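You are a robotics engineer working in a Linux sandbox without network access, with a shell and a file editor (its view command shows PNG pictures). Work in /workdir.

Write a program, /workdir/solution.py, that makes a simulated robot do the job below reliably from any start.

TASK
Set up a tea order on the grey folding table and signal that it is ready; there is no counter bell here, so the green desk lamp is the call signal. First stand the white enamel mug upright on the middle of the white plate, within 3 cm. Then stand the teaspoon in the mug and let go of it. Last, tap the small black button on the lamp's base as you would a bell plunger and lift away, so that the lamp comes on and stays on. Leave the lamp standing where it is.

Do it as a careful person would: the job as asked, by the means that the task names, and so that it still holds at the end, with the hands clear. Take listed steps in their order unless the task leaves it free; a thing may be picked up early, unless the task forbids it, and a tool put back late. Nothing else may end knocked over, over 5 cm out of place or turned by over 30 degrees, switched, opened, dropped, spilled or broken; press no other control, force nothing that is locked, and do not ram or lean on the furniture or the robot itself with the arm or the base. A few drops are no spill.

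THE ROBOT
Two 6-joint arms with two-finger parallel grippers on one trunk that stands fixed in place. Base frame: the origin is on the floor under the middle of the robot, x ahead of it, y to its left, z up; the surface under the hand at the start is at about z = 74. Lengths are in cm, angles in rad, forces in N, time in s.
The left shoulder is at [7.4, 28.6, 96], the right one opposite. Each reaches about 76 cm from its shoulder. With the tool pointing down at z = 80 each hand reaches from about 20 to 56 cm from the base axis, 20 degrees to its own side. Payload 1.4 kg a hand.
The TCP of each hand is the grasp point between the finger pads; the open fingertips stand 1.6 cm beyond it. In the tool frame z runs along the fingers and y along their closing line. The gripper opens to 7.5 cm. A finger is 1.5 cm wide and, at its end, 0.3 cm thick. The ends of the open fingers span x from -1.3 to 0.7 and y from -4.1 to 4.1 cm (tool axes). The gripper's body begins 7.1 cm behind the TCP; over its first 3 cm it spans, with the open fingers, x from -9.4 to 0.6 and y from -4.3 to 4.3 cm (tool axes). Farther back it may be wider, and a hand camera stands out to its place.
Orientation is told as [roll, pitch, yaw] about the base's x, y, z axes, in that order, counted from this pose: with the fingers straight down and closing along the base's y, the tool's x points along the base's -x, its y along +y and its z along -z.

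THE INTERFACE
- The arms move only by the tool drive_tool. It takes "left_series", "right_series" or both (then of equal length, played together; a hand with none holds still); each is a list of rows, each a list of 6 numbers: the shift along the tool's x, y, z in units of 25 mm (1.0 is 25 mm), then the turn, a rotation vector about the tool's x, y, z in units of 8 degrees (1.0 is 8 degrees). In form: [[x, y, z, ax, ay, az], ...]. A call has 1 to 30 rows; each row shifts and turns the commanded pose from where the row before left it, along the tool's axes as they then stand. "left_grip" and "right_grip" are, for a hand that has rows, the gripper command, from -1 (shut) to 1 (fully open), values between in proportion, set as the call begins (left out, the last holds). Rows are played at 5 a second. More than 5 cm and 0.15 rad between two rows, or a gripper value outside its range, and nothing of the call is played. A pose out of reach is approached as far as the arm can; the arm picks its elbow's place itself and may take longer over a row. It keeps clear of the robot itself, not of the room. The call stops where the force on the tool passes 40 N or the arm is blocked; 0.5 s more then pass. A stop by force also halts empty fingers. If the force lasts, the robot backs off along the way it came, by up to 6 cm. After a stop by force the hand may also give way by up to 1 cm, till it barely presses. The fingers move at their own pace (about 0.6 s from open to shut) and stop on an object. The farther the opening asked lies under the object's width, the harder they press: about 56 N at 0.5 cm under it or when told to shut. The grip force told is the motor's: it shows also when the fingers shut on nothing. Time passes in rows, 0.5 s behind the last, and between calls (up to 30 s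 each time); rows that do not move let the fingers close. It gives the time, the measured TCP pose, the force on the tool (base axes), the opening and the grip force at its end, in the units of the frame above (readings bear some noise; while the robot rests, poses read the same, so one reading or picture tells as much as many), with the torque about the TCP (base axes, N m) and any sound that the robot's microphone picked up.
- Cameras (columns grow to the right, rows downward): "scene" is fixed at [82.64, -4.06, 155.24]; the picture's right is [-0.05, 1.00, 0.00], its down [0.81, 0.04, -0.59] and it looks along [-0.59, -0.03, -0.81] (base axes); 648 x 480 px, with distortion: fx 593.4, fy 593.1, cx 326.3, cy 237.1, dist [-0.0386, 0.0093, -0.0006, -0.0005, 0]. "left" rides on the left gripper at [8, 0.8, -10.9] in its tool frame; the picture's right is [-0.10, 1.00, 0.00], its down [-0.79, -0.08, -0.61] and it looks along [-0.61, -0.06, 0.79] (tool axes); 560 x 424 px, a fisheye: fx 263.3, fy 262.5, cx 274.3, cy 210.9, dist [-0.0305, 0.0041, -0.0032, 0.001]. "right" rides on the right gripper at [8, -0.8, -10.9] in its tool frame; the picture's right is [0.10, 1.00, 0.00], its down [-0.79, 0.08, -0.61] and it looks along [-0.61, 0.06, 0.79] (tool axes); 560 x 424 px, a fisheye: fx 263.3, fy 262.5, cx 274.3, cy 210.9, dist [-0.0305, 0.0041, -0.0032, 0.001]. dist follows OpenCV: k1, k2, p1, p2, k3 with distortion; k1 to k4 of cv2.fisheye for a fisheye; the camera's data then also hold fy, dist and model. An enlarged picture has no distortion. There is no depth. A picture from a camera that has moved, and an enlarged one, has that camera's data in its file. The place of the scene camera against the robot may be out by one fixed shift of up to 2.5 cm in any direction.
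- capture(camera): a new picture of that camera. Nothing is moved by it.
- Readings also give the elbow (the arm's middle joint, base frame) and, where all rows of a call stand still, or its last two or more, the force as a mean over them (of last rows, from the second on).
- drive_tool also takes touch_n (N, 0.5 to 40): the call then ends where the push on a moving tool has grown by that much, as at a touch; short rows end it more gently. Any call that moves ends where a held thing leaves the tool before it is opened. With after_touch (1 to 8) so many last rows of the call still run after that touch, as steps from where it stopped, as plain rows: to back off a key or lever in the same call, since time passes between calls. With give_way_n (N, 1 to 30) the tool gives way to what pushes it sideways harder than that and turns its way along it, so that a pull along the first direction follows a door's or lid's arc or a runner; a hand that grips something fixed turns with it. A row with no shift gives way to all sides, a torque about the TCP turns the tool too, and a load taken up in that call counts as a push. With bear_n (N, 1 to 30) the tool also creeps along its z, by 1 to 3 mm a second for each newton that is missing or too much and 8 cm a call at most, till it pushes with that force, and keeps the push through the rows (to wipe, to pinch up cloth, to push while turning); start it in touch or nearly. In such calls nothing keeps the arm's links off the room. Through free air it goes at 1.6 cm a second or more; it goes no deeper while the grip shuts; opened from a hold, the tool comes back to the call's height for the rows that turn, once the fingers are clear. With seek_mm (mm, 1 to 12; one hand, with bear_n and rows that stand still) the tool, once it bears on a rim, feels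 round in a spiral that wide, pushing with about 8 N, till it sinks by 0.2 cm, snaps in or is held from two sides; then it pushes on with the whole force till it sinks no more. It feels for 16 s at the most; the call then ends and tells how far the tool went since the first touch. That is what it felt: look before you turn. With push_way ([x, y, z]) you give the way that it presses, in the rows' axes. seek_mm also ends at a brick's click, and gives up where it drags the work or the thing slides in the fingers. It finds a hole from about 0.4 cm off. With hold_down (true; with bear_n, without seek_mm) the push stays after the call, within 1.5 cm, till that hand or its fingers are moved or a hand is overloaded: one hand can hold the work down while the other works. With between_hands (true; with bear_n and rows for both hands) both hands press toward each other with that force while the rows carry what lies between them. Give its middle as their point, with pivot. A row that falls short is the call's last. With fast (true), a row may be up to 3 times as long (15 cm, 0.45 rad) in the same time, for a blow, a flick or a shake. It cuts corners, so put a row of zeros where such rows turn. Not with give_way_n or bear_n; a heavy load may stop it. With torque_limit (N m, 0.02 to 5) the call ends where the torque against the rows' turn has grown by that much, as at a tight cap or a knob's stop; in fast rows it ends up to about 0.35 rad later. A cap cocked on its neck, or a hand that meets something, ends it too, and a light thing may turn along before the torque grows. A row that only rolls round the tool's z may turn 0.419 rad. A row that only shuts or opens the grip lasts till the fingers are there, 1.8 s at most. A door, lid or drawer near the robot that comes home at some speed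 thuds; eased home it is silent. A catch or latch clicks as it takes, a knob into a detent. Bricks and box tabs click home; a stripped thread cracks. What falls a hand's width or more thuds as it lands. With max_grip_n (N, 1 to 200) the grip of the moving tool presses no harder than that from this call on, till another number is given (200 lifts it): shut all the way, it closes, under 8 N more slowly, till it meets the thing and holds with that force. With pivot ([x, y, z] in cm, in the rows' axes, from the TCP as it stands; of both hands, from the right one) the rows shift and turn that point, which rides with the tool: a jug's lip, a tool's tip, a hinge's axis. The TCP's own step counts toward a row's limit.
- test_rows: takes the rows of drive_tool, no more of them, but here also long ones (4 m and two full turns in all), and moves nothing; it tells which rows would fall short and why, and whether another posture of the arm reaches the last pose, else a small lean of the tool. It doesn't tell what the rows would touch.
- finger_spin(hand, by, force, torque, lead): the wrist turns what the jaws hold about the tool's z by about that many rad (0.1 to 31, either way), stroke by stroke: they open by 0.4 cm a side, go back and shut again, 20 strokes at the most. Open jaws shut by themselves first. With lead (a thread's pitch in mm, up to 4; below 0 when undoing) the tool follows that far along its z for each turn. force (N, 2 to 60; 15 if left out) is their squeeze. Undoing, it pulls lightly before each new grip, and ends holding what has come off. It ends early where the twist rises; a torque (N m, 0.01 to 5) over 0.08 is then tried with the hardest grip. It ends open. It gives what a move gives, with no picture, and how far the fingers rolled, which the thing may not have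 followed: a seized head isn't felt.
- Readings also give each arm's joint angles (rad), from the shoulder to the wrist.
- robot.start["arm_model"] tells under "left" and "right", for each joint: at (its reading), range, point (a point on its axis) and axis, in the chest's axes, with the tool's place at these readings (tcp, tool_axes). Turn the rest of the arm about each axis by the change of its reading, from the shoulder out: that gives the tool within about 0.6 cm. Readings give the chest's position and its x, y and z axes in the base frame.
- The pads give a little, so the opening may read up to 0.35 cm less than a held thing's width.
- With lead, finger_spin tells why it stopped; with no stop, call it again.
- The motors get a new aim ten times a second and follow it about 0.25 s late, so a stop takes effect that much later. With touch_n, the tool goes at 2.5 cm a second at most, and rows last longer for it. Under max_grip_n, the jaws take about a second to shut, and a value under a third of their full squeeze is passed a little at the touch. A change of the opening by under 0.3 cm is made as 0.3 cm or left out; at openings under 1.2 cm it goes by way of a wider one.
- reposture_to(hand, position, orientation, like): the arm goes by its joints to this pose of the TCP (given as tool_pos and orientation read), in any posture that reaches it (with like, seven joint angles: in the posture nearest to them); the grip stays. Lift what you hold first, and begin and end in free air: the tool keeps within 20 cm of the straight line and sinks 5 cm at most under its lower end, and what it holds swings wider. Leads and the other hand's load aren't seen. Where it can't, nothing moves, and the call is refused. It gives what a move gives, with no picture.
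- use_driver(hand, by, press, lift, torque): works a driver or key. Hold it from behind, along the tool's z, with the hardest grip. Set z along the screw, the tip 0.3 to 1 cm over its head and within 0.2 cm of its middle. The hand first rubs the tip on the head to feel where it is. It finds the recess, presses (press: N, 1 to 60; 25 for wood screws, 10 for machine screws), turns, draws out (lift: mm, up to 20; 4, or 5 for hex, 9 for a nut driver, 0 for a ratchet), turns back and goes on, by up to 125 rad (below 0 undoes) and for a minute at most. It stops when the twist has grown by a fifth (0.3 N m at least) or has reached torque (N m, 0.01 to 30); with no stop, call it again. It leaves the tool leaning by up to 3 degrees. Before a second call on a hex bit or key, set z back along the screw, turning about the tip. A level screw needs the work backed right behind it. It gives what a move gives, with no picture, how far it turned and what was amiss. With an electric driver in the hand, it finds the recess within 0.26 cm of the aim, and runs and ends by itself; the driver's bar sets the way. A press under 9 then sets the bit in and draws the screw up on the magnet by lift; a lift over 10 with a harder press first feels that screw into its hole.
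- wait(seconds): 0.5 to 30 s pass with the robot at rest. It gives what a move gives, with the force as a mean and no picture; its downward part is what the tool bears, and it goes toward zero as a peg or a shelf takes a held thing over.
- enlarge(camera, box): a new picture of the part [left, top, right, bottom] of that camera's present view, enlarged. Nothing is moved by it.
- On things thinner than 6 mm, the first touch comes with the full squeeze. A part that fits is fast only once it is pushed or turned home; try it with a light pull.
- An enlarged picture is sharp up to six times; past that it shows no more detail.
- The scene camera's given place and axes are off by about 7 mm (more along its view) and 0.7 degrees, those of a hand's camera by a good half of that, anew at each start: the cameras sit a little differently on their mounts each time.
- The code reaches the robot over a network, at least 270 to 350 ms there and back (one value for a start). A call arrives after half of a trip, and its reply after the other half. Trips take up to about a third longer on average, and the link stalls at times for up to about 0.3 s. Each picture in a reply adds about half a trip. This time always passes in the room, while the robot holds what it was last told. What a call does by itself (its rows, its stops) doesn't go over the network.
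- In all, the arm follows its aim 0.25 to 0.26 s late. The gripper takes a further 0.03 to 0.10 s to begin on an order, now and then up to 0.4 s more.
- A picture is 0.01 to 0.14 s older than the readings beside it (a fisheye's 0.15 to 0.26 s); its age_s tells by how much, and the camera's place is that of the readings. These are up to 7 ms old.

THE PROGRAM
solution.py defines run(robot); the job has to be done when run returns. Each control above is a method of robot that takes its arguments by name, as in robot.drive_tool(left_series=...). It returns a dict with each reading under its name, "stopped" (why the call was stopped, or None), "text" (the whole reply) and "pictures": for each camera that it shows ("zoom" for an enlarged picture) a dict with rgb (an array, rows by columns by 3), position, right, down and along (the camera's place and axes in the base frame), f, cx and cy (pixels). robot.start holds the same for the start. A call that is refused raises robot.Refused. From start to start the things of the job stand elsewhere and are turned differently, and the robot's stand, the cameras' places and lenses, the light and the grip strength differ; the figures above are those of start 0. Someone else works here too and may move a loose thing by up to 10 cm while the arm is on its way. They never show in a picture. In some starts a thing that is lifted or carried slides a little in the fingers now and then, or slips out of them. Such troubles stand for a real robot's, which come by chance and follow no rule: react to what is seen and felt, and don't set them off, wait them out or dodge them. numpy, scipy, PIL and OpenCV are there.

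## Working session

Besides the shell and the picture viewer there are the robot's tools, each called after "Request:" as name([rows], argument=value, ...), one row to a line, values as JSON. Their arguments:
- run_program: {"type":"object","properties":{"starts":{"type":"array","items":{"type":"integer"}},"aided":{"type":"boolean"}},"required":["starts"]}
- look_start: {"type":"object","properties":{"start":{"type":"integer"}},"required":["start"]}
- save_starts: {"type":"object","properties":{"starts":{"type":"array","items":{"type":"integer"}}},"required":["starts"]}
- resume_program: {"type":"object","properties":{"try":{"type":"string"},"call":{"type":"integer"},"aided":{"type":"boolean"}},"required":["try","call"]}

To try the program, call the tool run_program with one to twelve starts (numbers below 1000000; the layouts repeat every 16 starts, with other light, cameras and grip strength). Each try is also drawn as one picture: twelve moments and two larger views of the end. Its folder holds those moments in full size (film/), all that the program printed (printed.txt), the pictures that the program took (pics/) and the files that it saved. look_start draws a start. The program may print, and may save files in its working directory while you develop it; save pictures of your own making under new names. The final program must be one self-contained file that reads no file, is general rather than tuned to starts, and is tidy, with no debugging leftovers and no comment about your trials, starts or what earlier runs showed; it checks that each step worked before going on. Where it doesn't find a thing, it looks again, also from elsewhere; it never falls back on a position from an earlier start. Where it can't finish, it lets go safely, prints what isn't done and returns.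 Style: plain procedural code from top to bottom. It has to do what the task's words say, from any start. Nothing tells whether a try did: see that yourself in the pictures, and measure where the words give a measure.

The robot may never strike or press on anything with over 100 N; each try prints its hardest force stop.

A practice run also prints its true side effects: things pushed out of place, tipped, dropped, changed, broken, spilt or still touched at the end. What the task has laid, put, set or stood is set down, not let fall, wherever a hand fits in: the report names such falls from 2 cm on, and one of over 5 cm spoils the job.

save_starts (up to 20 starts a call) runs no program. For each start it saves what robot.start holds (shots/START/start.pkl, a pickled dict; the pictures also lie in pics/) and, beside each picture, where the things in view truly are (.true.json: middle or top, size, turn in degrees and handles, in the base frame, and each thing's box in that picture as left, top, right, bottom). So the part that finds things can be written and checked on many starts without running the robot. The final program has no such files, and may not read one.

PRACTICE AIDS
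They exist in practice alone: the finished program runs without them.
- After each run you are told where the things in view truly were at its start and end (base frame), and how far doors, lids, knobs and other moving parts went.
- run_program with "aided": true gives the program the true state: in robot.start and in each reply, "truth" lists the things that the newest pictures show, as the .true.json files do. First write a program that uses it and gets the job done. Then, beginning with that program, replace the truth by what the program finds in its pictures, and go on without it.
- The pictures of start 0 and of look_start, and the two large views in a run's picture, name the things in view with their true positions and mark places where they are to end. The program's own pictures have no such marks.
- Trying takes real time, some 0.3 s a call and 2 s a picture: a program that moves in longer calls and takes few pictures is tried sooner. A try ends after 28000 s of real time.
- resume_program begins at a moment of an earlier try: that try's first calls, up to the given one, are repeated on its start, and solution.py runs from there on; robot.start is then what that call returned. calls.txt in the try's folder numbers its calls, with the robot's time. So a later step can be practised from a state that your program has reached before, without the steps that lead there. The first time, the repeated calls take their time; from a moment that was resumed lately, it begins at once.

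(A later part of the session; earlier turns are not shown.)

```bash
cd /workdir && cat src/7_mug.py src/9_lamp.py src/9_zrun.py; cat dev/tail.py
```

```text
# ---------------------------------------------------------------- step 1: the mug onto the plate

def inspect_mug(job, hand):
    """Look at the mug, its handle and the plate from close by."""
    world, pics = job['world'], [take(job, 'scene')]
    for turned, distance, reach in ((-15, 24, 13), (35, 24, 13), (0, 36, 25), (-45, 36, 25), (50, 40, 35)):
        heading = heading_from_shoulder(hand, world['mug']) + turned
        pics = recorrected(job, pics[-2:]) + [look_at(job, hand, world['mug'], distance, heading, 10)]
        before = world['mug']
        rim = relocate(job, 'mug', pics, reach)
        if rim is not None and turned != -15 and np.linalg.norm(rim[:2] - before[:2]) < 3:
            pics = recorrected(job, pics)
            relocate(job, 'plate', pics)
            world['handle'] = find_handle(pics, world['mug'])[0]
            note('empty mug shows', standing_spoon_shows(pics[-2:], world['mug']))
            return
    raise Setback('the mug is not to be seen standing')


def foot_of(rim):
    """The middle of the mug's foot, taken down to the level of its lowest point."""
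    axis = turn([rim[3], rim[4], 0]) @ UP
    return rim[:3] - RIM['mug'][1] * axis - MUG_FOOT * np.hypot(axis[0], axis[1]) * UP


def mug_grips(world):
    """Poses that pinch the mug's wall at the rim or take its handle by the sides, and how awkward each is."""
    mug, handle = world['mug'], world['handle']
    heading, pitch, side = grid(np.arange(-90, 91, 10), np.arange(0, 61, 10), [-90, 90]).T
    depth = np.interp(pitch, [10, 60], [1.8, 0.5])
    wall = poses_with(np.zeros(3), mug + 4.0 * level(heading + side) - depth[:, None] * UP, heading, pitch)
    wall_cost = np.abs(pitch - 10) / 20 + 20 * (np.abs(wrap(heading + side - handle)) < 45)
    turned, pitch = grid([-10, 0, 10], np.arange(10, 61, 10)).T
    strap = poses_with(np.zeros(3), mug + 6.7 * level(handle) - 1.8 * UP, wrap(handle + 180 + turned), pitch)
    strap_cost = HANDLE_COST + np.abs(pitch - 35) / 40 + np.abs(turned) / 15
    return np.vstack([wall, strap]), np.r_[wall_cost, strap_cost]


def loop_grips(world):
    """Poses that reach in nearly level and pinch the top of the handle with one finger through it."""
    turned, roll = grid([-20, -10, 0, 10, 20], [-80, -70, 70, 80]).T
    place = world['mug'] + 5.4 * level(world['handle']) - 0.7 * UP
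    poses = poses_with(FINGER_PAD, place, world['handle'] + turned, 0, roll)
    return poses, np.abs(turned) / 10 + (80 - np.abs(roll)) / 10


def lifted(poses, world):
    """The poses with the mug raised a little and started toward the plate."""
    way = (world['plate'] - world['mug']) * [1, 1, 0]
    return shifted(poses, CARRY_HEIGHT * UP + way * min(1, 2.0 / np.linalg.norm(way)))


def choose_mug_grip(job, hand, kind):
    """The best grip of a kind, and its cost."""
    grips, cost = kind(job['world'])
    cost += np.abs(grips[:, 3] - heading_from_shoulder(hand, grips[:, :3])) / 80
    for poses in (drawn_back(grips, 6.0), drawn_back(grips, 3.0), grips, lifted(grips, job['world'])):
        cost += tightness(job, hand, poses, MUG_OPENING, touching=('mug', 'handle'))
    return grips[cost.argmin()], cost.min()


def choose_nearer_place(job, hand, grip):
    """The shift that takes the mug to a free place where it is easy to grip from above."""
    world = job['world']
    distance, turned = grid([5, 8, 11, 14, 17], [-30, -15, 0, 15, 30]).T
    shifts = -distance[:, None] * level(heading_from_shoulder(hand, world['mug']) + turned)
    cost = distance / 5 + np.abs(turned) / 40
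    cost += tightness(job, hand, grip + np.c_[shifts, 0 * shifts], MUG_OPENING, touching=('mug', 'handle'))
    gaps = gaps_to_things(world['mug'] - 6.5 * UP + np.linspace(0.25, 1, 4)[:, None, None] * shifts, world)
    cost += (np.maximum(7.0 - np.minimum(gaps['plate'], gaps['foot']), 0) ** 2).sum(0)
    cost += [choose_mug_grip(dict(job, world=dict(world, mug=world['mug'] + by)), hand, mug_grips)[1] for by in shifts]
    note('nearer', shifts[cost.argmin()], cost.min())
    return shifts[cost.argmin()]


def hold_mug(job, hand, rim):
    """Note how a mug with this rim sits in the hand."""
    pose = where(job, hand)
    P, R, tilt = pose[:3], axes_of(pose), turn([rim[3], rim[4], 0])
    job['hold'] = (rim[:3] - P) @ R, tilt @ UP @ R
    ring = 3.3 * level(np.arange(0, 360, 45))
    balls = rim[:3] + np.vstack([ring - 0.8 * UP, ring - 6.8 * UP]) @ tilt.T
    job['load'][hand] = list(np.c_[(balls - P) @ R, np.ones(16)])


def held_rim(job, pose):
    centre, axis = (axes_of(pose) @ part for part in job['hold'])
    return np.r_[pose[:3] + centre, -np.arcsin(axis[1]), np.arcsin(axis[0])]


def check_mug_hold(job, hand, pics):
    """Measure how the mug sits in the hand; it may have slid down and swung about the fingers."""
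    rim, grip = held_rim(job, where(job, hand)), where(job, hand)[:3]
    hinge = level(heading_of(rim[:3] - grip) + 90)
    fits = []
    for slid, swung in grid([0, 0.9, 1.8, 2.7], [0, 0.2, 0.4, -0.2]):
        start = np.r_[grip + turn(swung * hinge) @ (rim[:3] - slid * UP - grip), rim[3:] + swung * hinge[:2]]
        fits.append(fit_rim(pics, 'mug', start, np.array([0.7, 0.7, 0.7, 0.05, 0.05]))[:2])
        if len(fits) == 1 and fits[0][1].max() > 0.55:
            break
    found, shares = max(fits, key=lambda fit: (fit[1] ** 2).sum() - 0.02 * np.linalg.norm(fit[0][:3] - rim[:3]))
    note('hold', rim, found - rim, shares, opening_of(job, hand))
    if (shares ** 2).sum() > 0.45 ** 2:
        hold_mug(job, hand, found)


def grasp_mug(job, hand, grip):
    """Close the fingers on the mug and lift it just off the table. Gives the pose in which it was gripped."""
    world, seen = job['world'], job['world']['mug']
    course = [shifted(grip, t * (world['plate'] - seen) * [1, 1, 0] + up * UP) for t in (0, 0.5, 1) for up in (0, 8)]
    look_at(job, OTHER[hand], (seen + world['plate']) / 2, 44, 75 if hand == 'left' else -75, 25, course)
    travel(job, hand, drawn_back(grip, 6.0), MUG_OPENING)
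    rim = relocate(job, 'mug', all_views(job))
    if rim is None or np.linalg.norm(rim[:2] - seen[:2]) > 1.2:
        raise Setback('the mug is no longer where it was')
    grip = shifted(grip, world['mug'] - seen)
    settle(job, hand, drawn_back(grip, 4.5), 0.3)
    if ease_to(job, hand, grip, 22) > 1.2:
        raise Setback('the fingers met something at the mug')
    hold_mug(job, hand, rim)
    job['handle in hand'] = world['handle'] - grip[3]
    set_fingers(job, hand, 0.0)
    note('gripped', grip, where(job, hand), opening_of(job, hand), job['reading'][hand + '_finger_force'])
    del world['mug']
    job['mark'].pop('mug', None)
    settle(job, hand, shifted(grip, 1.5 * UP), 0.7)
    return grip


def check_still_held(job, hand, name, stopped):
    if stopped or opening_of(job, hand) < EMPTY:
        raise Setback('the %s did not come along: %s' % (name, stopped or 'the fingers are empty'))


def pose_over_plate(job, hand):
    """The pose that has the held mug at carrying height over the plate's middle, turned only as the arm needs."""
    pose, turns = where(job, hand), np.arange(-90, 91, 10)
    handle = level(pose[3] + job['handle in hand'])
    foot = (foot_of(held_rim(job, pose)) + MIDDLE_TOWARD_HANDLE * handle - pose[:3]) @ axes_of(pose)
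    poses = poses_with(foot, np.r_[job['world']['plate'][:2], TABLE + CARRY_HEIGHT], pose[3] + turns, pose[4])
    down = shifted(poses, (PLATE_FLOOR - CARRY_HEIGHT) * UP)
    cost = np.abs(turns) / 30 + sum(tightness(job, hand, p, 1.0) for p in (down, drawn_back(down, 6)))
    return poses[cost.argmin()]


def carry_mug(job, hand):
    """Take the mug over the plate in short legs, each begun only when it hangs high enough. Gives the last pose."""
    for _ in range(20):
        start, goal = where(job, hand), pose_over_plate(job, hand)
        if np.linalg.norm(goal[:3] - start[:3]) < 1.0:
            return goal
        legs = [np.r_[start[:2], goal[2], start[3:]]]
        if start[2] > goal[2] - 0.7:
            legs.extend(chain(hand, clear_way(job, hand, legs[0], goal, 1.0), 1.6)[:4])
        check_still_held(job, hand, 'mug', move(job, hand, *legs))
        pics = all_views(job)
        check_mug_hold(job, hand, pics)
        if short_of(job, hand, goal) < 2.0:
            relocate(job, 'plate', pics)
    raise Setback('the mug could not be brought over the plate')


def set_mug_down(job, hand, above):
    """Lower the mug from a pose until it rests on what is under it, and let go."""
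    foot = foot_of(held_rim(job, above))
    off_middle = off_plate_middle(job['world'], foot)
    under = np.interp(off_middle, [2.5, 6.0, 14.0, 14.5], [PLATE_FLOOR, RIM['plate'][1], RIM['plate'][1], 0])
    lead = feel_down(job, hand, shifted(above, (TABLE + under - foot[2]) * UP), under + 1.0)
    note('set down', lead, foot_of(held_rim(job, where(job, hand))), job['world']['plate'])
    move(job, hand, shifted(where(job, hand), 0.6 * lead * UP))
    release_mug(job, hand)


def release_mug(job, hand):
    foot = foot_of(held_rim(job, where(job, hand)))
    on_plate = off_plate_middle(job['world'], foot) < 12
    job['world']['mug'] = np.r_[foot[:2], TABLE + on_plate * PLATE_FLOOR + RIM['mug'][1]]
    job['world']['handle'] = where(job, hand)[3] + job['handle in hand']
    let_go(job, hand, MUG_OPENING, 6.0)


def move_mug(job, hand):
    """Take the mug to the plate or, if it stands too far off or under the lamp for that, first to a nearer place."""
    grip, cost = choose_mug_grip(job, hand, mug_grips)
    loop, loop_cost = choose_mug_grip(job, hand, loop_grips)
    note('costs', cost, loop_cost)
    if min(cost, loop_cost) > 30:
        raise Setback('the hand has no room at the mug')
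    if cost < loop_cost + 6:
        up = lifted(grip, job['world']) - grip
        check_still_held(job, hand, 'mug', move(job, hand, grasp_mug(job, hand, grip) + up, step=0.8))
        check_mug_hold(job, hand, all_views(job))
        set_mug_down(job, hand, carry_mug(job, hand))
    else:
        by = choose_nearer_place(job, hand, loop)
        above = shifted(grasp_mug(job, hand, loop), by + 2.0 * UP)
        check_still_held(job, hand, 'mug', move(job, hand, above, step=0.8))
        set_mug_down(job, hand, above)


def mug_off_middle(world):
    return off_plate_middle(world, world['mug'] + MIDDLE_TOWARD_HANDLE * level(world['handle']))


def stand_mug_on_plate(job):
    world = job['world']
    hand = 'right' if world['mug'][1] + world['plate'][1] < 16 else 'left'
    for attempt in range(9):
        try:
            travel(job, OTHER[hand], REST[OTHER[hand]])
            inspect_mug(job, hand)
            note('mug stands', world['mug'], world['plate'], mug_off_middle(world))
            if mug_off_middle(world) < (NEAR_MIDDLE if attempt < 2 else FAR_OFF_MIDDLE):
                return
            move_mug(job, hand)
        except Setback as setback:
            print('Trying the mug again:', setback)
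            if not job['load'][hand]:
                move(job, hand, drawn_back(where(job, hand), 3.0))
            elif opening_of(job, hand) < EMPTY:
                release_mug(job, hand)
            else:
                set_mug_down(job, hand, where(job, hand))
    raise Setback('the mug does not stand on the middle of the plate')
# ---------------------------------------------------------------- step 3: the button

def choose_tap(job, hand):
    """The pose in which the shut fingertips rest on the button."""
    button = job['world']['button']
    turned, pitch = grid(np.arange(-90, 91, 10), np.arange(10, 56, 5)).T
    poses = poses_with(FINGERTIP_EDGE, button, heading_from_shoulder(hand, button) + turned, pitch)
    cost = np.abs(turned) / 60 + np.abs(pitch - 15) / 12
    for p in (poses, shifted(poses, HOVER * UP)):
        cost += tightness(job, hand, p, 0.0, touching=('foot', 'table'))
    return poses[cost.argmin()]


def measure_button(job, hand):
    """The top of the button as the hand close by sees it; the width of its collar tells how far away it is."""
    pic = take(job, hand)
    spot = find_button(pic, job['world']['button'], 3.5)
    if spot is None:
        raise Setback('the button is not where it was')
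    u, v = np.clip(project(pic, spot), 45, np.array(pic['maps'].shape[1::-1]) - 45).astype(int).tolist()
    raw = job['robot'].enlarge(camera=hand, box=[u - 44, v - 33, u + 44, v + 33])['pictures']['zoom']
    zoom = corrected(prepare(raw, hand, job['reading']), job['errors'])
    ray = spot - zoom['position']
    across, steps = unit(np.cross(ray, UP)), np.linspace(-1.7, 1.7, 341)
    X = spot + steps[:, None, None] * unit(np.cross(across, ray)) + steps[:, None] * across
    green = at_pixels(zoom['maps'], project(zoom, X))[..., 2]
    labels = cv2.connectedComponents((green < 0.6 * np.percentile(green, 70)).astype(np.uint8))[1]
    widths = (labels == labels[170, 170]).sum(1)
    widest = (widths > 0.97 * widths.max())[:, None] & (labels == labels[170, 170])
    farther = COLLAR_WIDTH / (0.01 * widths.max())
    note('collar', spot, X[widest].mean(0), widths.max(), np.linalg.norm(ray))
    if abs(farther - 1) > 0.15:
        return spot + CAP_HEIGHT * UP
    return zoom['position'] + farther * (X[widest].mean(0) - zoom['position']) + CAP_HEIGHT * UP


def hover_over_button(job, hand):
    """Bring the shut fingertips over the button. Gives the pose in which they would rest on it."""
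    tap = choose_tap(job, hand)
    travel(job, hand, shifted(tap, (HOVER + 1.0) * UP), 0.0)
    move(job, hand, shifted(tap, HOVER * UP))
    return shifted(tap, measure_button(job, hand) - job['world']['button'])


def tap_button(job, hand, tap, force):
    """One stroke down onto the button and up again. Tells whether the lamp came on."""
    dark = glow(all_views(job), job['world']['lamp'])
    move(job, hand, shifted(tap, 1.8 * UP))
    settle(job, hand, shifted(tap, 1.0 * UP), 0.12)
    heights = np.r_[np.linspace(0.6, -0.2 * force, 7), 0.0, 2.0]
    play(job, hand, rows_through(job, hand, shifted(np.tile(tap, (9, 1)), heights[:, None] * UP)),
         touch_n=force, after_touch=2)
    note('tapped', tap[:3] + axes_of(tap) @ FINGERTIP_EDGE - job['world']['button'], where(job, hand) - tap, job['reading']['text'][-14:])
    move(job, hand, shifted(tap, HOVER * UP))
    rise = np.percentile(glow(all_views(job), job['world']['lamp']) - dark, 70, axis=1)
    note('rise', rise)
    return rise.max() > 0.2


def inspect_lamp(job, hand):
    """Look at the button from close by; if it is not there, find the lamp anew from farther off."""
    world = job['world']
    for turned in (0, -30, 30):
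        heading = heading_from_shoulder(hand, world['button']) + turned
        if sight_button(job, look_at(job, hand, world['button'], 22, heading, 15), 3.0):
            calibrate(job)
            note_marks(job)
            return
        look_at(job, hand, world['button'], 38, heading, 25)
        place_lamp(job, all_views(job))
    raise Setback('the button is not to be seen')


def switch_lamp_on(job):
    hand = 'left' if job['world']['button'][1] > -8 else 'right'
    for beyond, force in ((-0.2, 10), (0.4, 12), (-0.7, 12), (-0.2, 16), (0.4, 16), (-0.7, 16)):
        try:
            travel(job, OTHER[hand], REST[OTHER[hand]])
            inspect_lamp(job, hand)
            tap = hover_over_button(job, hand)
            if tap_button(job, hand, shifted(tap, beyond * level(tap[3])), force):
                return
        except Setback as setback:
            print('Trying the button again:', setback)
    raise Setback('the lamp does not come on')
def new_job(robot):
    return {'robot': robot, 'reading': robot.start, 'world': {}, 'load': {'left': [], 'right': []},
            'errors': {name: 0 * sizes for name, sizes in ERROR_SIZES.items()},
            'sights': [], 'marks': np.zeros((0, 2)), 'mark': {}}


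def run(robot):
    job = new_job(robot)
    left_to_do = ['mug on the plate', 'teaspoon in the mug', 'lamp on']
    try:
        survey(job)
        for step in (stand_mug_on_plate, stand_spoon_in_mug, switch_lamp_on):
            step(job)
            print('Done:', left_to_do.pop(0))
    except (Setback, robot.Refused) as setback:
        print('Not done: %s (%s)' % (', '.join(left_to_do), setback))
    for hand in REST:
        try:
            if job['load'][hand]:
                pose = where(job, hand)
                ease_to(job, hand, shifted(pose, (TABLE - pose[2]) * UP), 10)
                let_go(job, hand, MUG_OPENING, 6.0)
            travel(job, hand, REST[hand])
        except (Setback, robot.Refused) as setback:
            print('The %s hand stays where it is: %s' % (hand, setback))


# ======== development wrapper
import pickle as _pk, time as _tm, traceback as _tb
_LOG = []; _OUT = []; _JOB = []
def note(*a):
    _OUT.append('[%d] ' % len(_LOG) + ' '.join(str(np.round(np.asarray(x, float), 2).tolist()) if isinstance(x, (np.ndarray, float, np.floating)) else str(x) for x in a))
def _strip(r):
    r = dict(r)
    if 'pictures' in r: r['pictures'] = {c: {k: v for k, v in p.items() if k != 'rgb'} for c, p in r['pictures'].items()}
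    return r
class _Spy:
    def __init__(s, robot): s._r = robot; s.start = robot.start; s.Refused = robot.Refused
    def __getattr__(s, n):
        f = getattr(s._r, n)
        def g(**k):
            r = f(**k); _LOG.append((n, k, _strip(r)))
            if r.get('stopped'): note('STOP', r['stopped'][:75])
            return r
        return g
def _trace(name):
    f = globals()[name]
    def g(*a, **k):
        t = _tm.process_time()
        try: r = f(*a, **k)
        except Exception as e:
            note(name, 'raised', repr(e)); raise
        note(name, [x for x in a if isinstance(x, str)], '%.1fs' % (_tm.process_time() - t), '->', *(r if isinstance(r, tuple) else [r])[:_TRACE[name]])
        return r
    globals()[name] = g
_new_job = new_job
def new_job(robot):
    j = _new_job(robot); _JOB.append(j); return j
_run = run
def run(robot):
    for n in _TRACE:
        if n in globals(): _trace(n)
    try: (globals().get('_probe') or _run)(_Spy(robot))
    except Exception: print(_tb.format_exc()[-900:])
    if _JOB:
        j = _JOB[0]; note('world', {k: np.round(np.asarray(v, float), 1).tolist() for k, v in j['world'].items()})
        for k, v in j['errors'].items(): note(k, v / ERROR_SIZES[k])
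    _pk.dump((_strip(robot.start), _LOG), open('log.pkl', 'wb')); open('notes.txt', 'w').write('\n'.join(_OUT) + '\n')
_TRACE = {}
```

```bash
cd /workdir && cat dev/tr.py dev/sp.py dev/load.py; ls runs/023_start66; python3 dev/sp.py 023_start66 0 1000 | cut -c1-220
```

```text
from load import *
import sys
# python3 dev/tr.py run a b names : one line per move with true places
d=sys.argv[1]; d=sorted(glob.glob('/workdir/runs/'+d+'*'))[0]; s,log=pickle.load(open(d+'/log.pkl','rb')); a,b=int(sys.argv[2]),int(sys.argv[3]); names=sys.argv[4].split(',')
for k in range(a,min(b,len(log))+1):
    n,kk,r=log[k-1]
    if n!='drive_tool': continue
    h='left' if 'left_series' in kk else 'right'
    o=' '.join('%s%s y%d t%d'%(nm[0],t['centre'],t.get('yaw',0),t.get('tilt',0)) for nm in names for t in r.get('truth',[]) if nm in t['name'])
    print(k,h[0],len(kk[h+'_series']),' '.join('%.1f'%x for x in read_pose(r,h)),'o%.2f'%r[h+'_opening'],'F',np.round(r[h+'_contact_force']).astype(int).tolist(),'STOP' if r['stopped'] else '',''.join(r['text'].split('heard')[1:]),o.replace(', ',' '))
from load import *
import re
# notes after the drop, with the spoon's true place
d=sorted(glob.glob('/workdir/runs/'+sys.argv[1]+'*'))[0]; s,log=pickle.load(open(d+'/log.pkl','rb')); a,b=int(sys.argv[2]),int(sys.argv[3]); last=None
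for l in open(d+'/notes.txt'):
    m=re.match(r'\[(\d+)\] (.*)',l)
    if not m or not a<=int(m[1])<=b or re.match('spoon shows|left|right|scene|world|watch|lifted',m[2]): continue
    t=[t for t in log[int(m[1])-1][2].get('truth',[]) if 'teaspoon' in t['name']]; t=(t[0]['centre'],t[0]['yaw'],t[0].get('tilt')) if t else last
    print(re.sub(r'(\.\d)\d(?=.*\] \[)',r'\1',l.strip())[:110].replace(', ',' '),'' if t==last else 'TRUE %s'%(t,)); last=t
import sys,glob; sys.path.insert(0,'/workdir/dev')
from util import load_pic,truth,start,dots,circ,pickle,os,json
from util import grid as sheet
for _f in sorted(glob.glob('/workdir/src/[0-9]_*.py')): exec(compile(open(_f).read(),_f,'exec'))
np.set_printoptions(linewidth=200,suppress=True)
def load_run(d):
    d=sorted(glob.glob('/workdir/runs/'+d+'*'))[0] if not os.path.isdir(d) else d
    s,log=pickle.load(open(d+'/log.pkl','rb'))
    for c,p in s['pictures'].items(): p['rgb']=cv2.imread(f'{d}/pics/000_{c}.png')[:,:,::-1].copy()
    files=iter(sorted([f for f in glob.glob(d+'/pics/*.png') if not os.path.basename(f).startswith('000')],key=lambda f:int(os.path.basename(f).split('_')[0])))
    for name,k,r in log:
        for c,p in r.get('pictures',{}).items():
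            f=next(files,None)
            if f: assert f.endswith(c+'.png'); p['rgb']=cv2.imread(f)[:,:,::-1].copy()
    return s,log
class Done(BaseException): pass
class Replay:
    class Refused(Exception): pass
    def __init__(s,d,upto=None,strict=True): s.start,s.log=load_run(d); s.n=0; s.upto=upto or len(s.log)
    def __getattr__(s,name):
        def g(**k):
            if s.n>=s.upto: raise Done()
            n,kk,r=s.log[s.n]
            if n!=name: raise Done(f'call {s.n+1}: {name} vs {n}')
            s.n+=1; return r
        return g
def show(d,ns,path='/workdir/pics/a.png',n=4,size=(400,303),cams=None):
    s,log=load_run(d); ims=[]
    for k,(name,kk,r) in enumerate(log):
        for c,p in r.get('pictures',{}).items():
            if k+1 in ns and (cams is None or c in cams):
                im=p['rgb'].copy(); cv2.putText(im,f'{k+1} {c}',(5,24),0,0.9,(255,255,0),2); ims.append(im)
    sheet(ims,n,path,size)
def note(*a): print(*[np.round(np.asarray(x,float),2).tolist() if isinstance(x,(np.ndarray,float,np.floating)) else x for x in a])
def true_job(i):
    class R: start=start(i)
    job=new_job(R); T=truth(i); w=job['world']
    w.update(lamp=np.r_[T['desk lamp']['centre'][:2],0],plate=np.r_[T['side plate']['centre'][:2],75.9],mug=np.r_[T['enamel mug']['centre'][:2],81.8],handle=-90.,button=np.r_[T['lamp button']['centre'][:2],77])
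    job['reading']=dict(R.start)
    for h in REST: put(job,h,REST[h])
    return job,T
def put(job,h,p): job['reading'][h+'_tool_pos']=p[:3]; job['reading'][h+'_orientation']=Rotation.from_matrix(axes_of(p)@TOOL_DOWN).as_euler('xyz')
calls.txt
film
film.png
log.pkl
notes.txt
pics
printed.txt
solution.py
[28] empty mug shows 0.02 TRUE ([30.8, 26.8, 74.7], 140.0, 0)
[28] mug stands [50.3 -9.1 81.7] [31.1 -2.26 75.9] 20.66 
[28] costs 0.91 2.37 
[39] gripped [46.3 -9.1 79.9 90.0 10.0 0.0] [46.53 -9.21 80.03 90.23 9.99 -0.12] 0.75 52.0 
[46] hold [48.7 -8.0 85.7 0.0 -0.0] [0.0 0.5 -0.0 -0.0 0.0] [0.33 0.58 0.31] 0.72 
[50] hold [42.7 -5.8 85.9 0.0 0.0] [-0.0 0.0 0.0 0.0 0.0] [0.31 0.58 0.24] 0.72 
[54] hold [37.0 -3.6 85.8 0.0 0.0] [0.0 -0.0 -0.0 -0.0 -0.0] [0.36 0.61 0.33] 0.72 
[58] hold [31.4 -1.6 85.8 -0.0 0.0] [-0.0 -0.0 -0.0 0.0 -0.0] [0.21 0.69 0.33] 0.72 
[65] set down 1.1 [31.2 -1.5 74.6] [31.07 -2.26 75.9] 
[75] empty mug shows 0.04 
[75] mug stands [31.3 -1.7 82.6] [31.09 -2.25 75.9] 0.33 
[80] spoon [29.0 27.2 74.7 143.0] [0.64 0.49] 
[80] spoon grip 0.32 [32.19 24.91 75.36 -36.91 -25.0 0.0] 3.0 
[83] near spoon [29.1 27.4 74.7 141.3] [0.1 0.2 0.0 -1.7] [0.64] 
[91] gripped 1.1 [32.2 25.0 75.3 -38.6 -25.0 0.0] [32.07 25.0 75.58 -38.59 -25.63 -0.55] 0.72 TRUE ([30.7, 26.7, 74.7], 139.0, 4)
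[92] DROP at r 7.0 TRUE ([31.1, 26.5, 77.5], 139.0, 4)
[111] spoon [31.7 3.3 74.7 197.8] [0.35 0.26] TRUE ([31.7, 3.2, 76.0], -156.0, 14)
[111] spoon on plate [31.2 4.5 75.9 193.5] [0.39 0.16] 
[115] spoon [30.4 3.9 74.7 -150.5] [0.24 0.29] 
[115] spoon on plate [31.0 3.9 75.9 205.3] [0.31 0.29] 
[119] spoon [30.6 3.0 74.7 -159.0] [0.28 0.25] 
[119] spoon on plate [28.6 2.4 75.9 19.5] [0.26 0.3] 
[123] spoon [32.6 4.4 74.7 -157.0] [0.28 0.3] 
[123] spoon on plate [31.2 4.0 75.9 -155.9] [0.23 0.31] 
[127] spoon [25.0 5.8 74.7 28.5] [0.25 0.33] 
[127] spoon on plate [24.9 6.4 75.9 28.8] [0.3 0.33] 
[131] spoon [32.2 4.4 74.7 -164.0] [0.23 0.4] 
[131] spoon on plate [31.2 4.8 75.9 195.0] [0.22 0.36] 
[135] spoon [31.7 6.7 74.7 -178.6] [0.29 0.3] 
[135] spoon on plate [31.1 4.1 75.9 -156.3] [0.32 0.32] 
[139] spoon [30.4 3.9 74.7 -148.9] [0.24 0.29] 
[139] spoon on plate [31.1 4.0 75.9 -155.1] [0.29 0.28] 
[144] mug rim [-0.2 0.0 -0.0 0.1 -0.0] [0.5 0.6] 
[153] spoon [31.5 3.4 74.7 192.6] [0.42 0.28] 
[153] spoon on plate [22.6 3.8 75.9 50.8] [0.33 0.33] 
[157] spoon [31.6 3.8 74.7 -157.9] [0.2 0.3] 
[157] spoon on plate [30.8 3.7 75.9 -157.7] [0.27 0.3] 
[161] spoon [28.7 2.1 74.7 20.3] [0.25 0.3] 
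[161] spoon on plate [28.6 2.4 75.9 19.5] [0.29 0.3] 
[165] spoon [30.8 4.2 74.7 -148.0] [0.28 0.32] 
[165] spoon on plate [31.1 4.0 75.9 205.0] [0.27 0.33] 
[169] spoon [25.0 5.6 74.7 33.6] [0.33 0.28] 
[169] spoon on plate [23.2 4.5 75.9 44.8] [0.33 0.29] 
[173] spoon [24.3 5.0 74.7 44.8] [0.28 0.3] 
[173] spoon on plate [24.3 5.4 75.9 43.0] [0.28 0.28] 
[177] spoon [25.3 6.0 74.7 31.9] [0.26 0.3] 
[177] spoon on plate [32.0 5.1 75.9 -163.0] [0.34 0.26] 
[181] spoon [30.5 3.9 74.7 -148.9] [0.27 0.34] 
[181] spoon on plate [31.1 4.0 75.9 -155.1] [0.32 0.32] 
[181] spoon grip 2.65 [33.67 5.23 76.62 24.84 -20.0 0.0] 3.0 
[184] near spoon [32.6 4.7 75.9 -151.6] [1.5 0.7 0.0 3.5] [0.44] 
[196] gripped 1.3 [35.1 6.1 76.6 28.3 -20.0 0.0] [34.82 6.28 76.3 28.29 -20.7 0.7] 0.72 TRUE ([31.8, 3.5, 75.8], -153.0, 5)
[197] DROP at r 10.3 TRUE ([32.0, 3.4, 78.1], -154.0, 4)
[207] mug rim [0.8 1.0 -0.0 0.1 0.0] [0.56 0.74] TRUE ([31.0, 7.7, 74.7], -170.0, 13)
[216] spoon [29.7 8.2 74.7 193.2] [0.53 0.51] 
[216] spoon on plate [29.8 8.4 75.9 -166.2] [0.57 0.54] 
[216] spoon grip 4.81 [35.15 9.48 75.51 13.25 -10.0 0.0] 3.0 
[219] near spoon [31.1 8.6 74.7 195.0] [1.4 0.4 0.0 1.7] [0.61] 
[228] gripped 1.0 [36.5 10.1 75.5 15.0 -10.0 0.0] [37.0 9.82 75.56 15.32 -9.26 -0.71] 0.0 TRUE ([29.3, 9.3, 74.7], 179.0, 5)
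[243] spoon [28.2 9.9 74.7 -180.0] [0.68 0.79] 
[243] spoon on plate [28.5 7.1 75.9 33.7] [0.37 0.41] 
[243] spoon grip 3.76 [32.03 9.93 75.42 0.0 -20.0 0.0] 1.8 
[246] near spoon [28.2 10.0 74.7 -179.0] [0.0 0.1 0.0 0.9] [0.75] 
[253] gripped 1.0 [32.0 10.1 75.4 0.9 -20.0 0.0] [31.99 9.94 75.68 1.06 -20.25 -0.28] 0.72 TRUE ([29.3, 9.2, 74.7], 180.0, 7)
[254] STOP stopped in row 7 (left hand): the held thing left the tool; the commanded p TRUE ([29.4, 9.2, 74.7], -179.0, 13)
[268] spoon [28.3 9.9 74.7 -176.8] [0.73 0.54] 
[268] spoon on plate [27.7 7.0 75.9 39.0] [0.35 0.35] 
[268] spoon grip 3.08 [33.14 10.24 75.42 3.16 -20.0 0.0] 3.0 
[271] near spoon [28.1 9.9 74.7 -175.1] [-0.1 -0.0 0.0 1.6] [0.82] 
[279] gripped 1.0 [32.9 10.3 75.4 4.8 -20.0 0.0] [32.95 10.3 75.65 4.71 -20.19 -0.3] 0.72 TRUE ([29.4, 9.3, 74.7], -180.0, 13)
[287] spoon hold [0.0 0.03 -0.25] 0.49 0.56 [0.07 0.23] 0.72 TRUE ([35.0, -1.5, 92.6], 180.0, 67)
[287] above [34.9 -0.3 97.0 10.0 46.5 0.0] [35.41 -0.62 97.18 9.98 44.9 0.46] 0.26 
[292] down [34.9 -0.3 86.5 10.0 46.5 0.0] [34.93 -0.19 86.36 9.97 46.73 0.48] TRUE ([34.9, -1.1, 81.8], 179.0, 69)
[309] spoon [22.6 2.2 74.7 49.4] [0.34 0.31] TRUE ([35.1, -1.3, 80.5], 178.0, 54)
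[309] spoon on plate [22.9 3.0 75.9 48.4] [0.32 0.3] 
[313] spoon [28.6 6.5 74.7 -165.0] [0.22 0.3] 
[313] spoon on plate [28.8 6.7 75.9 -168.5] [0.2 0.3] 
[317] spoon [29.7 7.0 74.7 -170.5] [0.27 0.13] 
[317] spoon on plate [39.6 -0.7 75.9 -40.0] [0.06 0.37] 
[321] spoon [38.6 3.8 74.7 -41.4] [0.37 0.36] 
[321] spoon on plate [27.8 -10.0 75.9 -2.3] [0.49 0.29] 
[321] spoon grip 30.0 None None 
[321] slide [32.1 -10.2 77.0 0.0 15.0 0.0] [3.0 -5.2 0.0] 
[341] spoon [40.8 -9.5 74.7 -160.0] [0.02 0.31] TRUE ([37.4, -6.2, 80.5], -176.0, 54)
[341] spoon on plate [36.9 -11.0 75.9 162.5] [0.19 0.17] 
[345] spoon [38.3 2.9 74.7 -60.0] [0.32 0.15] 
[345] spoon on plate [39.2 0.4 75.9 -66.1] [0.25 0.25] 
[349] spoon [41.6 -11.9 74.7 168.0] [0.02 0.32] 
[349] spoon on plate [37.8 -11.0 75.9 164.5] [0.09 0.26] 
[353] spoon [37.8 -4.5 74.7 -116.0] [0.31 0.1] 
[353] spoon on plate [38.2 2.2 75.9 -62.6] [0.27 0.21] 
[357] spoon [41.9 -1.9 74.7 278.6] [0.21 0.06] 
[357] spoon on plate [42.1 -2.3 75.9 -144.0] [0.29 0.05] 
[361] spoon [39.9 -3.9 74.7 -165.4] [0.07 0.29] 
[361] spoon on plate [39.1 -4.3 75.9 -165.7] [0.08 0.29] 
[365] spoon [39.0 0.3 74.7 -37.8] [0.34 0.28] 
[365] spoon on plate [38.6 -0.0 75.9 324.1] [0.32 0.31] 
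[365] spoon grip 13.34 [38.67 -0.08 76.74 -35.84 -5.0 0.0] 1.8 
[365] slide [42.4 -2.9 77.0 -75.0 0.0 0.0] [3.0 5.2 0.0] 
[381] spoon [30.4 0.8 74.7 14.3] [0.33 0.28] TRUE ([36.6, -7.1, 80.2], -162.0, 49)
[381] spoon on plate [30.1 1.2 75.9 9.1] [0.29 0.3] 
[385] spoon [25.7 -2.7 74.7 54.3] [0.27 0.27] 
[385] spoon on plate [25.1 -2.3 75.9 49.8] [0.32 0.23] 
[389] spoon [31.8 1.6 74.7 -166.5] [0.31 0.18] 
[389] spoon on plate [35.1 2.1 75.9 180.7] [0.29 0.15] 
[393] spoon [26.7 -1.5 74.7 45.4] [0.31 0.32] 
[393] spoon on plate [30.4 1.7 75.9 12.5] [0.31 0.32] 
[393] spoon grip 14.16 [25.58 0.62 76.74 -167.5 10.0 0.0] 3.0 
[393] slide [35.1 2.8 77.0 60.0 0.0 0.0] [1.04 5.91 0.0] 
[412] spoon [26.4 -1.9 74.7 49.3] [0.31 0.25] 
[412] spoon on plate [25.7 -1.8 75.9 51.5] [0.29 0.25] 
[416] spoon [36.5 1.7 74.7 172.9] [0.33 0.2] 
[416] spoon on plate [34.9 2.1 75.9 -179.0] [0.3 0.16] 
[420] spoon [41.1 -1.1 74.7 137.2] [0.19 0.36] 
[420] spoon on plate [40.7 -0.3 75.9 137.7] [0.21 0.35] 
[424] spoon [26.5 -1.8 74.7 49.4] [0.31 0.27] 
[424] spoon on plate [26.1 -1.4 75.9 49.0] [0.29 0.26] 
[428] spoon [24.0 0.7 74.7 -0.8] [0.26 0.27] 
[428] spoon on plate [25.9 -1.9 75.9 52.1] [0.24 0.21] 
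[432] spoon [31.5 1.4 74.7 195.8] [0.34 0.34] 
[432] spoon on plate [31.7 2.0 75.9 197.1] [0.32 0.33] 
[436] spoon [36.3 1.5 74.7 -187.8] [0.32 0.24] 
[436] spoon on plate [31.5 2.0 75.9 -164.9] [0.3 0.23] 
[441] mug rim [2.5 -5.7 -0.0 0.0 0.0] [0.54 0.79] 
[441] plate rim [2.7 -6.0 -0.0 -0.0 -0.0] [0.97 0.6] 
```

```bash
cd /workdir && grep -E "^\[(19[7-9]|2[0-9][0-9]|3[0-2][0-9]|44[0-9]|45[0-9])\]" runs/023_start66/notes.txt | grep -E "shows|rim|mug|held" | cut -c1-170; cat runs/023_start66/printed.txt | head -30; python3 dev/tr.py 023_start66 280 335 mug,plate,teaspoon | cut -c1-220
```

```text
[207] mug rim [0.84, 1.01, -0.09, 0.12, 0.03] [0.56, 0.74]
[207] spoon shows 0.08
[209] spoon shows 0.07
[211] spoon shows 0.03
[234] spoon shows 0.03
[236] spoon shows 0.08
[238] spoon shows 0.07
[254] STOP stopped in row 7 (left hand): the held thing left the tool; the commanded p
[259] spoon shows 0.04
[261] spoon shows 0.05
[263] spoon shows 0.05
[299] spoon shows 0.05
[301] spoon shows 0.06
[303] spoon shows 0.09
[441] mug rim [2.52, -5.71, -0.02, 0.07, 0.04] [0.54, 0.79]
[441] spoon shows 0.31
[441] plate rim [2.72, -6.07, -0.06, -0.01, -0.0] [0.97, 0.6]
[443] world {'lamp': [52.5, 16.1, 3.4], 'button': [47.6, 18.6, 76.3], 'plate': [33.8, -8.3, 75.9], 'handle': -81.0, 'mug': [34.8, -6.9, 82.6], 'spoon': [30.5, 1.7, 75.9, 
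Done: mug on the plate
Trying the teaspoon again: dropped
Trying the teaspoon again: the teaspoon is not to be seen
Trying the teaspoon again: dropped
Trying the teaspoon again: the teaspoon did not come along: the fingers are empty
Trying the teaspoon again: the teaspoon did not come along: stopped in row 7 (left hand): the held thing left the tool; the commanded pose is now the measured one
Trying the teaspoon again: the teaspoon is not to be seen
Done: teaspoon in the mug
Done: lamp on
280 l 7 33.5 9.0 78.4 0.4 -17.9 -3.3 o0.72 F [-1, 0, -2]   m[33.3 -3.0 78.6] y-77 t0 p[32.0 -3.9 75.0] y-166 t0 t[29.3 9.4 77.4] y-180 t14
281 l 14 35.4 -2.7 98.4 5.9 46.3 -1.0 o0.72 F [3, -6, 2]   m[33.3 -3.0 78.6] y-77 t0 p[32.0 -3.9 75.0] y-166 t0 t[35.2 -1.7 93.0] y-179 t67
282 r 18 30.9 -19.9 101.4 82.4 56.5 0.5 o0.00 F [-2, -1, -2]   m[33.3 -3.0 78.6] y-77 t0 p[32.0 -3.9 75.0] y-166 t0 t[35.2 -1.7 93.0] y-180 t67
284 l 2 35.3 -2.5 98.0 5.9 46.2 -1.0 o0.72 F [3, -4, 1]   m[33.3 -3.0 78.6] y-77 t0 p[32.0 -3.9 75.0] y-166 t0 t[35.0 -1.5 92.6] y180 t67
290 l 2 34.7 -2.3 96.4 6.0 47.6 -1.8 o0.72 F [2, -4, 0]   m[33.3 -3.0 78.6] y-77 t0 p[32.0 -3.9 75.0] y-166 t0 t[34.7 -1.3 91.0] y-178 t69
291 l 10 35.0 -2.7 88.3 6.0 48.3 -2.9 o0.72 F [1, -1, 2]   m[33.3 -3.0 78.6] y-77 t0 p[32.0 -3.9 75.0] y-166 t0 t[35.0 -1.8 82.9] y-176 t69
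292 l 2 34.9 -2.2 87.2 6.0 48.0 -0.9 o0.72 F [-1, 3, 0]   m[33.3 -3.0 78.6] y-77 t0 p[32.0 -3.9 75.0] y-166 t0 t[34.9 -1.1 81.8] y179 t69
293 l 4 34.9 -2.2 87.1 6.1 48.0 -0.7 o2.40 F [0, 3, 0]   m[33.3 -3.0 78.6] y-77 t0 p[32.0 -3.9 75.0] y-166 t0 t[35.1 -1.3 80.5] y178 t54
294 l 6 31.2 -2.6 89.5 6.3 47.0 0.5 o2.40 F [0, 1, -3]   m[33.3 -3.0 78.6] y-77 t0 p[32.0 -3.9 75.0] y-166 t0 t[35.1 -1.3 80.5] y178 t54
295 l 18 29.7 40.0 98.6 -4.8 14.6 1.2 o2.40 F [-2, -2, -2]   m[33.3 -3.0 78.6] y-77 t0 p[32.0 -3.9 75.0] y-166 t0 t[35.1 -1.3 80.5] y178 t54
296 r 16 33.4 -1.5 95.2 16.8 -0.6 1.5 o0.00 F [-4, -5, -3]   m[33.3 -3.0 78.6] y-77 t0 p[32.0 -3.9 75.0] y-166 t0 t[35.1 -1.3 80.5] y178 t54
298 r 12 32.8 -1.1 93.8 80.6 -0.2 2.6 o0.00 F [4, 4, 0]   m[33.3 -3.0 78.6] y-77 t0 p[32.0 -3.9 75.0] y-166 t0 t[35.1 -1.3 80.5] y178 t54
300 r 3 32.7 -1.3 94.6 71.6 0.2 2.2 o0.00 F [0, 0, -1]   m[33.3 -3.0 78.6] y-77 t0 p[32.0 -3.9 75.0] y-166 t0 t[35.1 -1.3 80.5] y178 t54
302 r 13 33.5 -2.0 95.6 0.7 -1.1 1.6 o0.00 F [3, 3, 1]   m[33.3 -3.0 78.6] y-77 t0 p[32.0 -3.9 75.0] y-166 t0 t[35.1 -1.3 80.5] y178 t54
304 r 20 26.9 -46.4 98.2 -2.5 11.0 1.5 o0.00 F [-2, 2, -2]   m[33.3 -3.0 78.6] y-77 t0 p[32.0 -3.9 75.0] y-166 t0 t[35.1 -1.3 80.5] y178 t54
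305 l 15 30.0 8.0 85.3 -22.1 3.6 -2.3 o2.40 F [-2, 2, 0]   m[33.3 -3.0 78.6] y-77 t0 p[32.0 -3.9 75.0] y-166 t0 t[35.1 -1.3 80.5] y178 t54
306 l 4 30.0 7.9 85.2 -22.2 3.3 -2.2 o0.00 F [-4, 3, 0]   m[33.3 -3.0 78.6] y-77 t0 p[32.0 -3.9 75.0] y-166 t0 t[35.1 -1.3 80.5] y178 t54
308 l 9 29.8 6.9 85.0 -66.4 4.0 0.3 o0.00 F [0, 0, 0]   m[33.3 -3.0 78.6] y-77 t0 p[32.0 -3.9 75.0] y-166 t0 t[35.1 -1.3 80.5] y178 t54
310 l 6 23.7 -0.1 84.6 -39.2 3.2 -1.7 o0.00 F [-1, 1, 2]   m[33.3 -3.0 78.6] y-77 t0 p[32.0 -3.9 75.0] y-166 t0 t[35.1 -1.3 80.5] y178 t54
312 l 9 23.0 -1.0 84.8 -83.4 3.4 0.7 o0.00 F [0, -1, 1]   m[33.3 -3.0 78.6] y-77 t0 p[32.0 -3.9 75.0] y-166 t0 t[35.1 -1.3 80.5] y178 t54
314 l 11 21.5 0.7 92.0 -32.7 32.3 -0.7 o0.00 F [2, -4, 1]   m[33.3 -3.0 78.6] y-77 t0 p[32.0 -3.9 75.0] y-166 t0 t[35.1 -1.3 80.5] y178 t54
316 l 10 30.8 -4.2 90.4 -76.6 4.8 0.6 o0.00 F [-4, 5, -1]   m[33.3 -3.0 78.6] y-77 t0 p[32.0 -3.9 75.0] y-166 t0 t[35.1 -1.3 80.5] y178 t54
318 l 6 40.2 -4.1 86.0 -82.3 3.0 1.4 o0.00 F [-8, 8, -2]   m[33.3 -3.0 78.6] y-77 t0 p[32.0 -3.9 75.0] y-166 t0 t[35.1 -1.3 80.5] y178 t54
320 l 2 40.0 -3.8 85.2 -82.4 2.2 0.8 o0.00 F [8, -7, 0]   m[33.3 -3.0 78.6] y-77 t0 p[32.0 -3.9 75.0] y-166 t0 t[35.1 -1.3 80.5] y178 t54
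322 l 18 32.1 -12.1 81.8 -5.2 17.0 -2.8 o0.00 F [4, -5, -1]   m[33.3 -3.0 78.6] y-77 t0 p[32.0 -3.9 75.0] y-166 t0 t[35.1 -1.3 80.5] y178 t54
323 l 2 32.3 -12.8 81.1 -4.7 17.9 -4.1 o0.00 F [-1, 2, 2]   m[33.3 -3.0 78.6] y-77 t0 p[32.0 -3.9 75.0] y-166 t0 t[35.1 -1.3 80.5] y178 t54
324 l 2 31.8 -12.1 79.1 -4.9 16.6 -2.4 o0.00 F [1, 0, 2]   m[33.3 -3.0 78.6] y-77 t0 p[32.0 -3.9 75.0] y-166 t0 t[35.1 -1.3 80.5] y178 t54
325 l 2 31.8 -12.1 79.3 -4.9 16.4 -2.2 o0.00 F [-3, 6, 0]   m[33.3 -3.0 78.6] y-77 t0 p[32.0 -3.9 75.0] y-166 t0 t[35.1 -1.3 80.5] y178 t54
326 l 2 32.0 -12.5 78.6 -4.8 16.9 -2.9 o0.00 F [0, 0, 1]   m[33.3 -3.0 78.6] y-77 t0 p[32.0 -3.9 75.0] y-166 t0 t[35.1 -1.3 80.5] y178 t54
327 l 2 31.8 -12.4 78.3 -5.0 16.7 -2.6 o0.00 F [1, -1, 1]   m[33.3 -3.0 78.6] y-77 t0 p[32.0 -3.9 75.0] y-166 t0 t[35.1 -1.3 80.5] y178 t54
328 l 1 31.9 -12.4 78.1 -5.0 16.8 -2.8 o0.00 F [2, -2, 2]   m[33.3 -3.0 78.6] y-77 t0 p[32.0 -3.9 75.0] y-166 t0 t[35.1 -1.3 80.5] y178 t54
329 l 1 31.8 -12.3 77.7 -5.1 16.8 -2.7 o0.00 F [2, -3, 1]   m[33.3 -3.0 78.6] y-77 t0 p[32.0 -3.9 75.0] y-166 t0 t[35.1 -1.3 80.5] y178 t54
330 l 1 31.8 -12.0 77.0 -4.8 16.4 -2.1 o0.00 F [0, 0, 1]   m[33.3 -3.0 78.6] y-77 t0 p[32.0 -3.9 75.0] y-166 t0 t[35.1 -1.3 80.5] y178 t54
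331 l 1 31.7 -12.0 76.9 -5.3 16.3 -1.9 o0.00 F [-5, 7, 3]   m[33.3 -3.0 78.6] y-77 t0 p[32.0 -3.9 75.0] y-166 t0 t[35.1 -1.3 80.5] y178 t54
332 l 1 31.7 -12.1 76.9 -5.1 16.3 -1.8 o0.00 F [-1, 3, 5]   m[33.3 -3.0 78.6] y-77 t0 p[32.0 -3.9 75.0] y-166 t0 t[35.1 -1.3 80.5] y178 t54
333 l 1 31.7 -12.1 76.9 -5.0 16.3 -1.9 o0.00 F [0, 0, 6]   m[33.3 -3.0 78.6] y-77 t0 p[32.0 -3.9 75.0] y-166 t0 t[35.1 -1.3 80.5] y178 t54
334 l 1 31.8 -12.1 76.8 -5.0 16.3 -1.9 o0.00 F [-2, 3, 8]   m[33.3 -3.0 78.6] y-77 t0 p[32.0 -3.9 75.0] y-166 t0 t[35.1 -1.3 80.5] y178 t54
335 l 11 35.0 -17.3 77.0 -4.9 17.2 -2.8 o0.00 F [-7, 14, 5]   m[35.8 -8.1 78.6] y-71 t0 p[34.6 -9.1 75.0] y-160 t0 t[37.4 -6.2 80.5] y-176 t54
```

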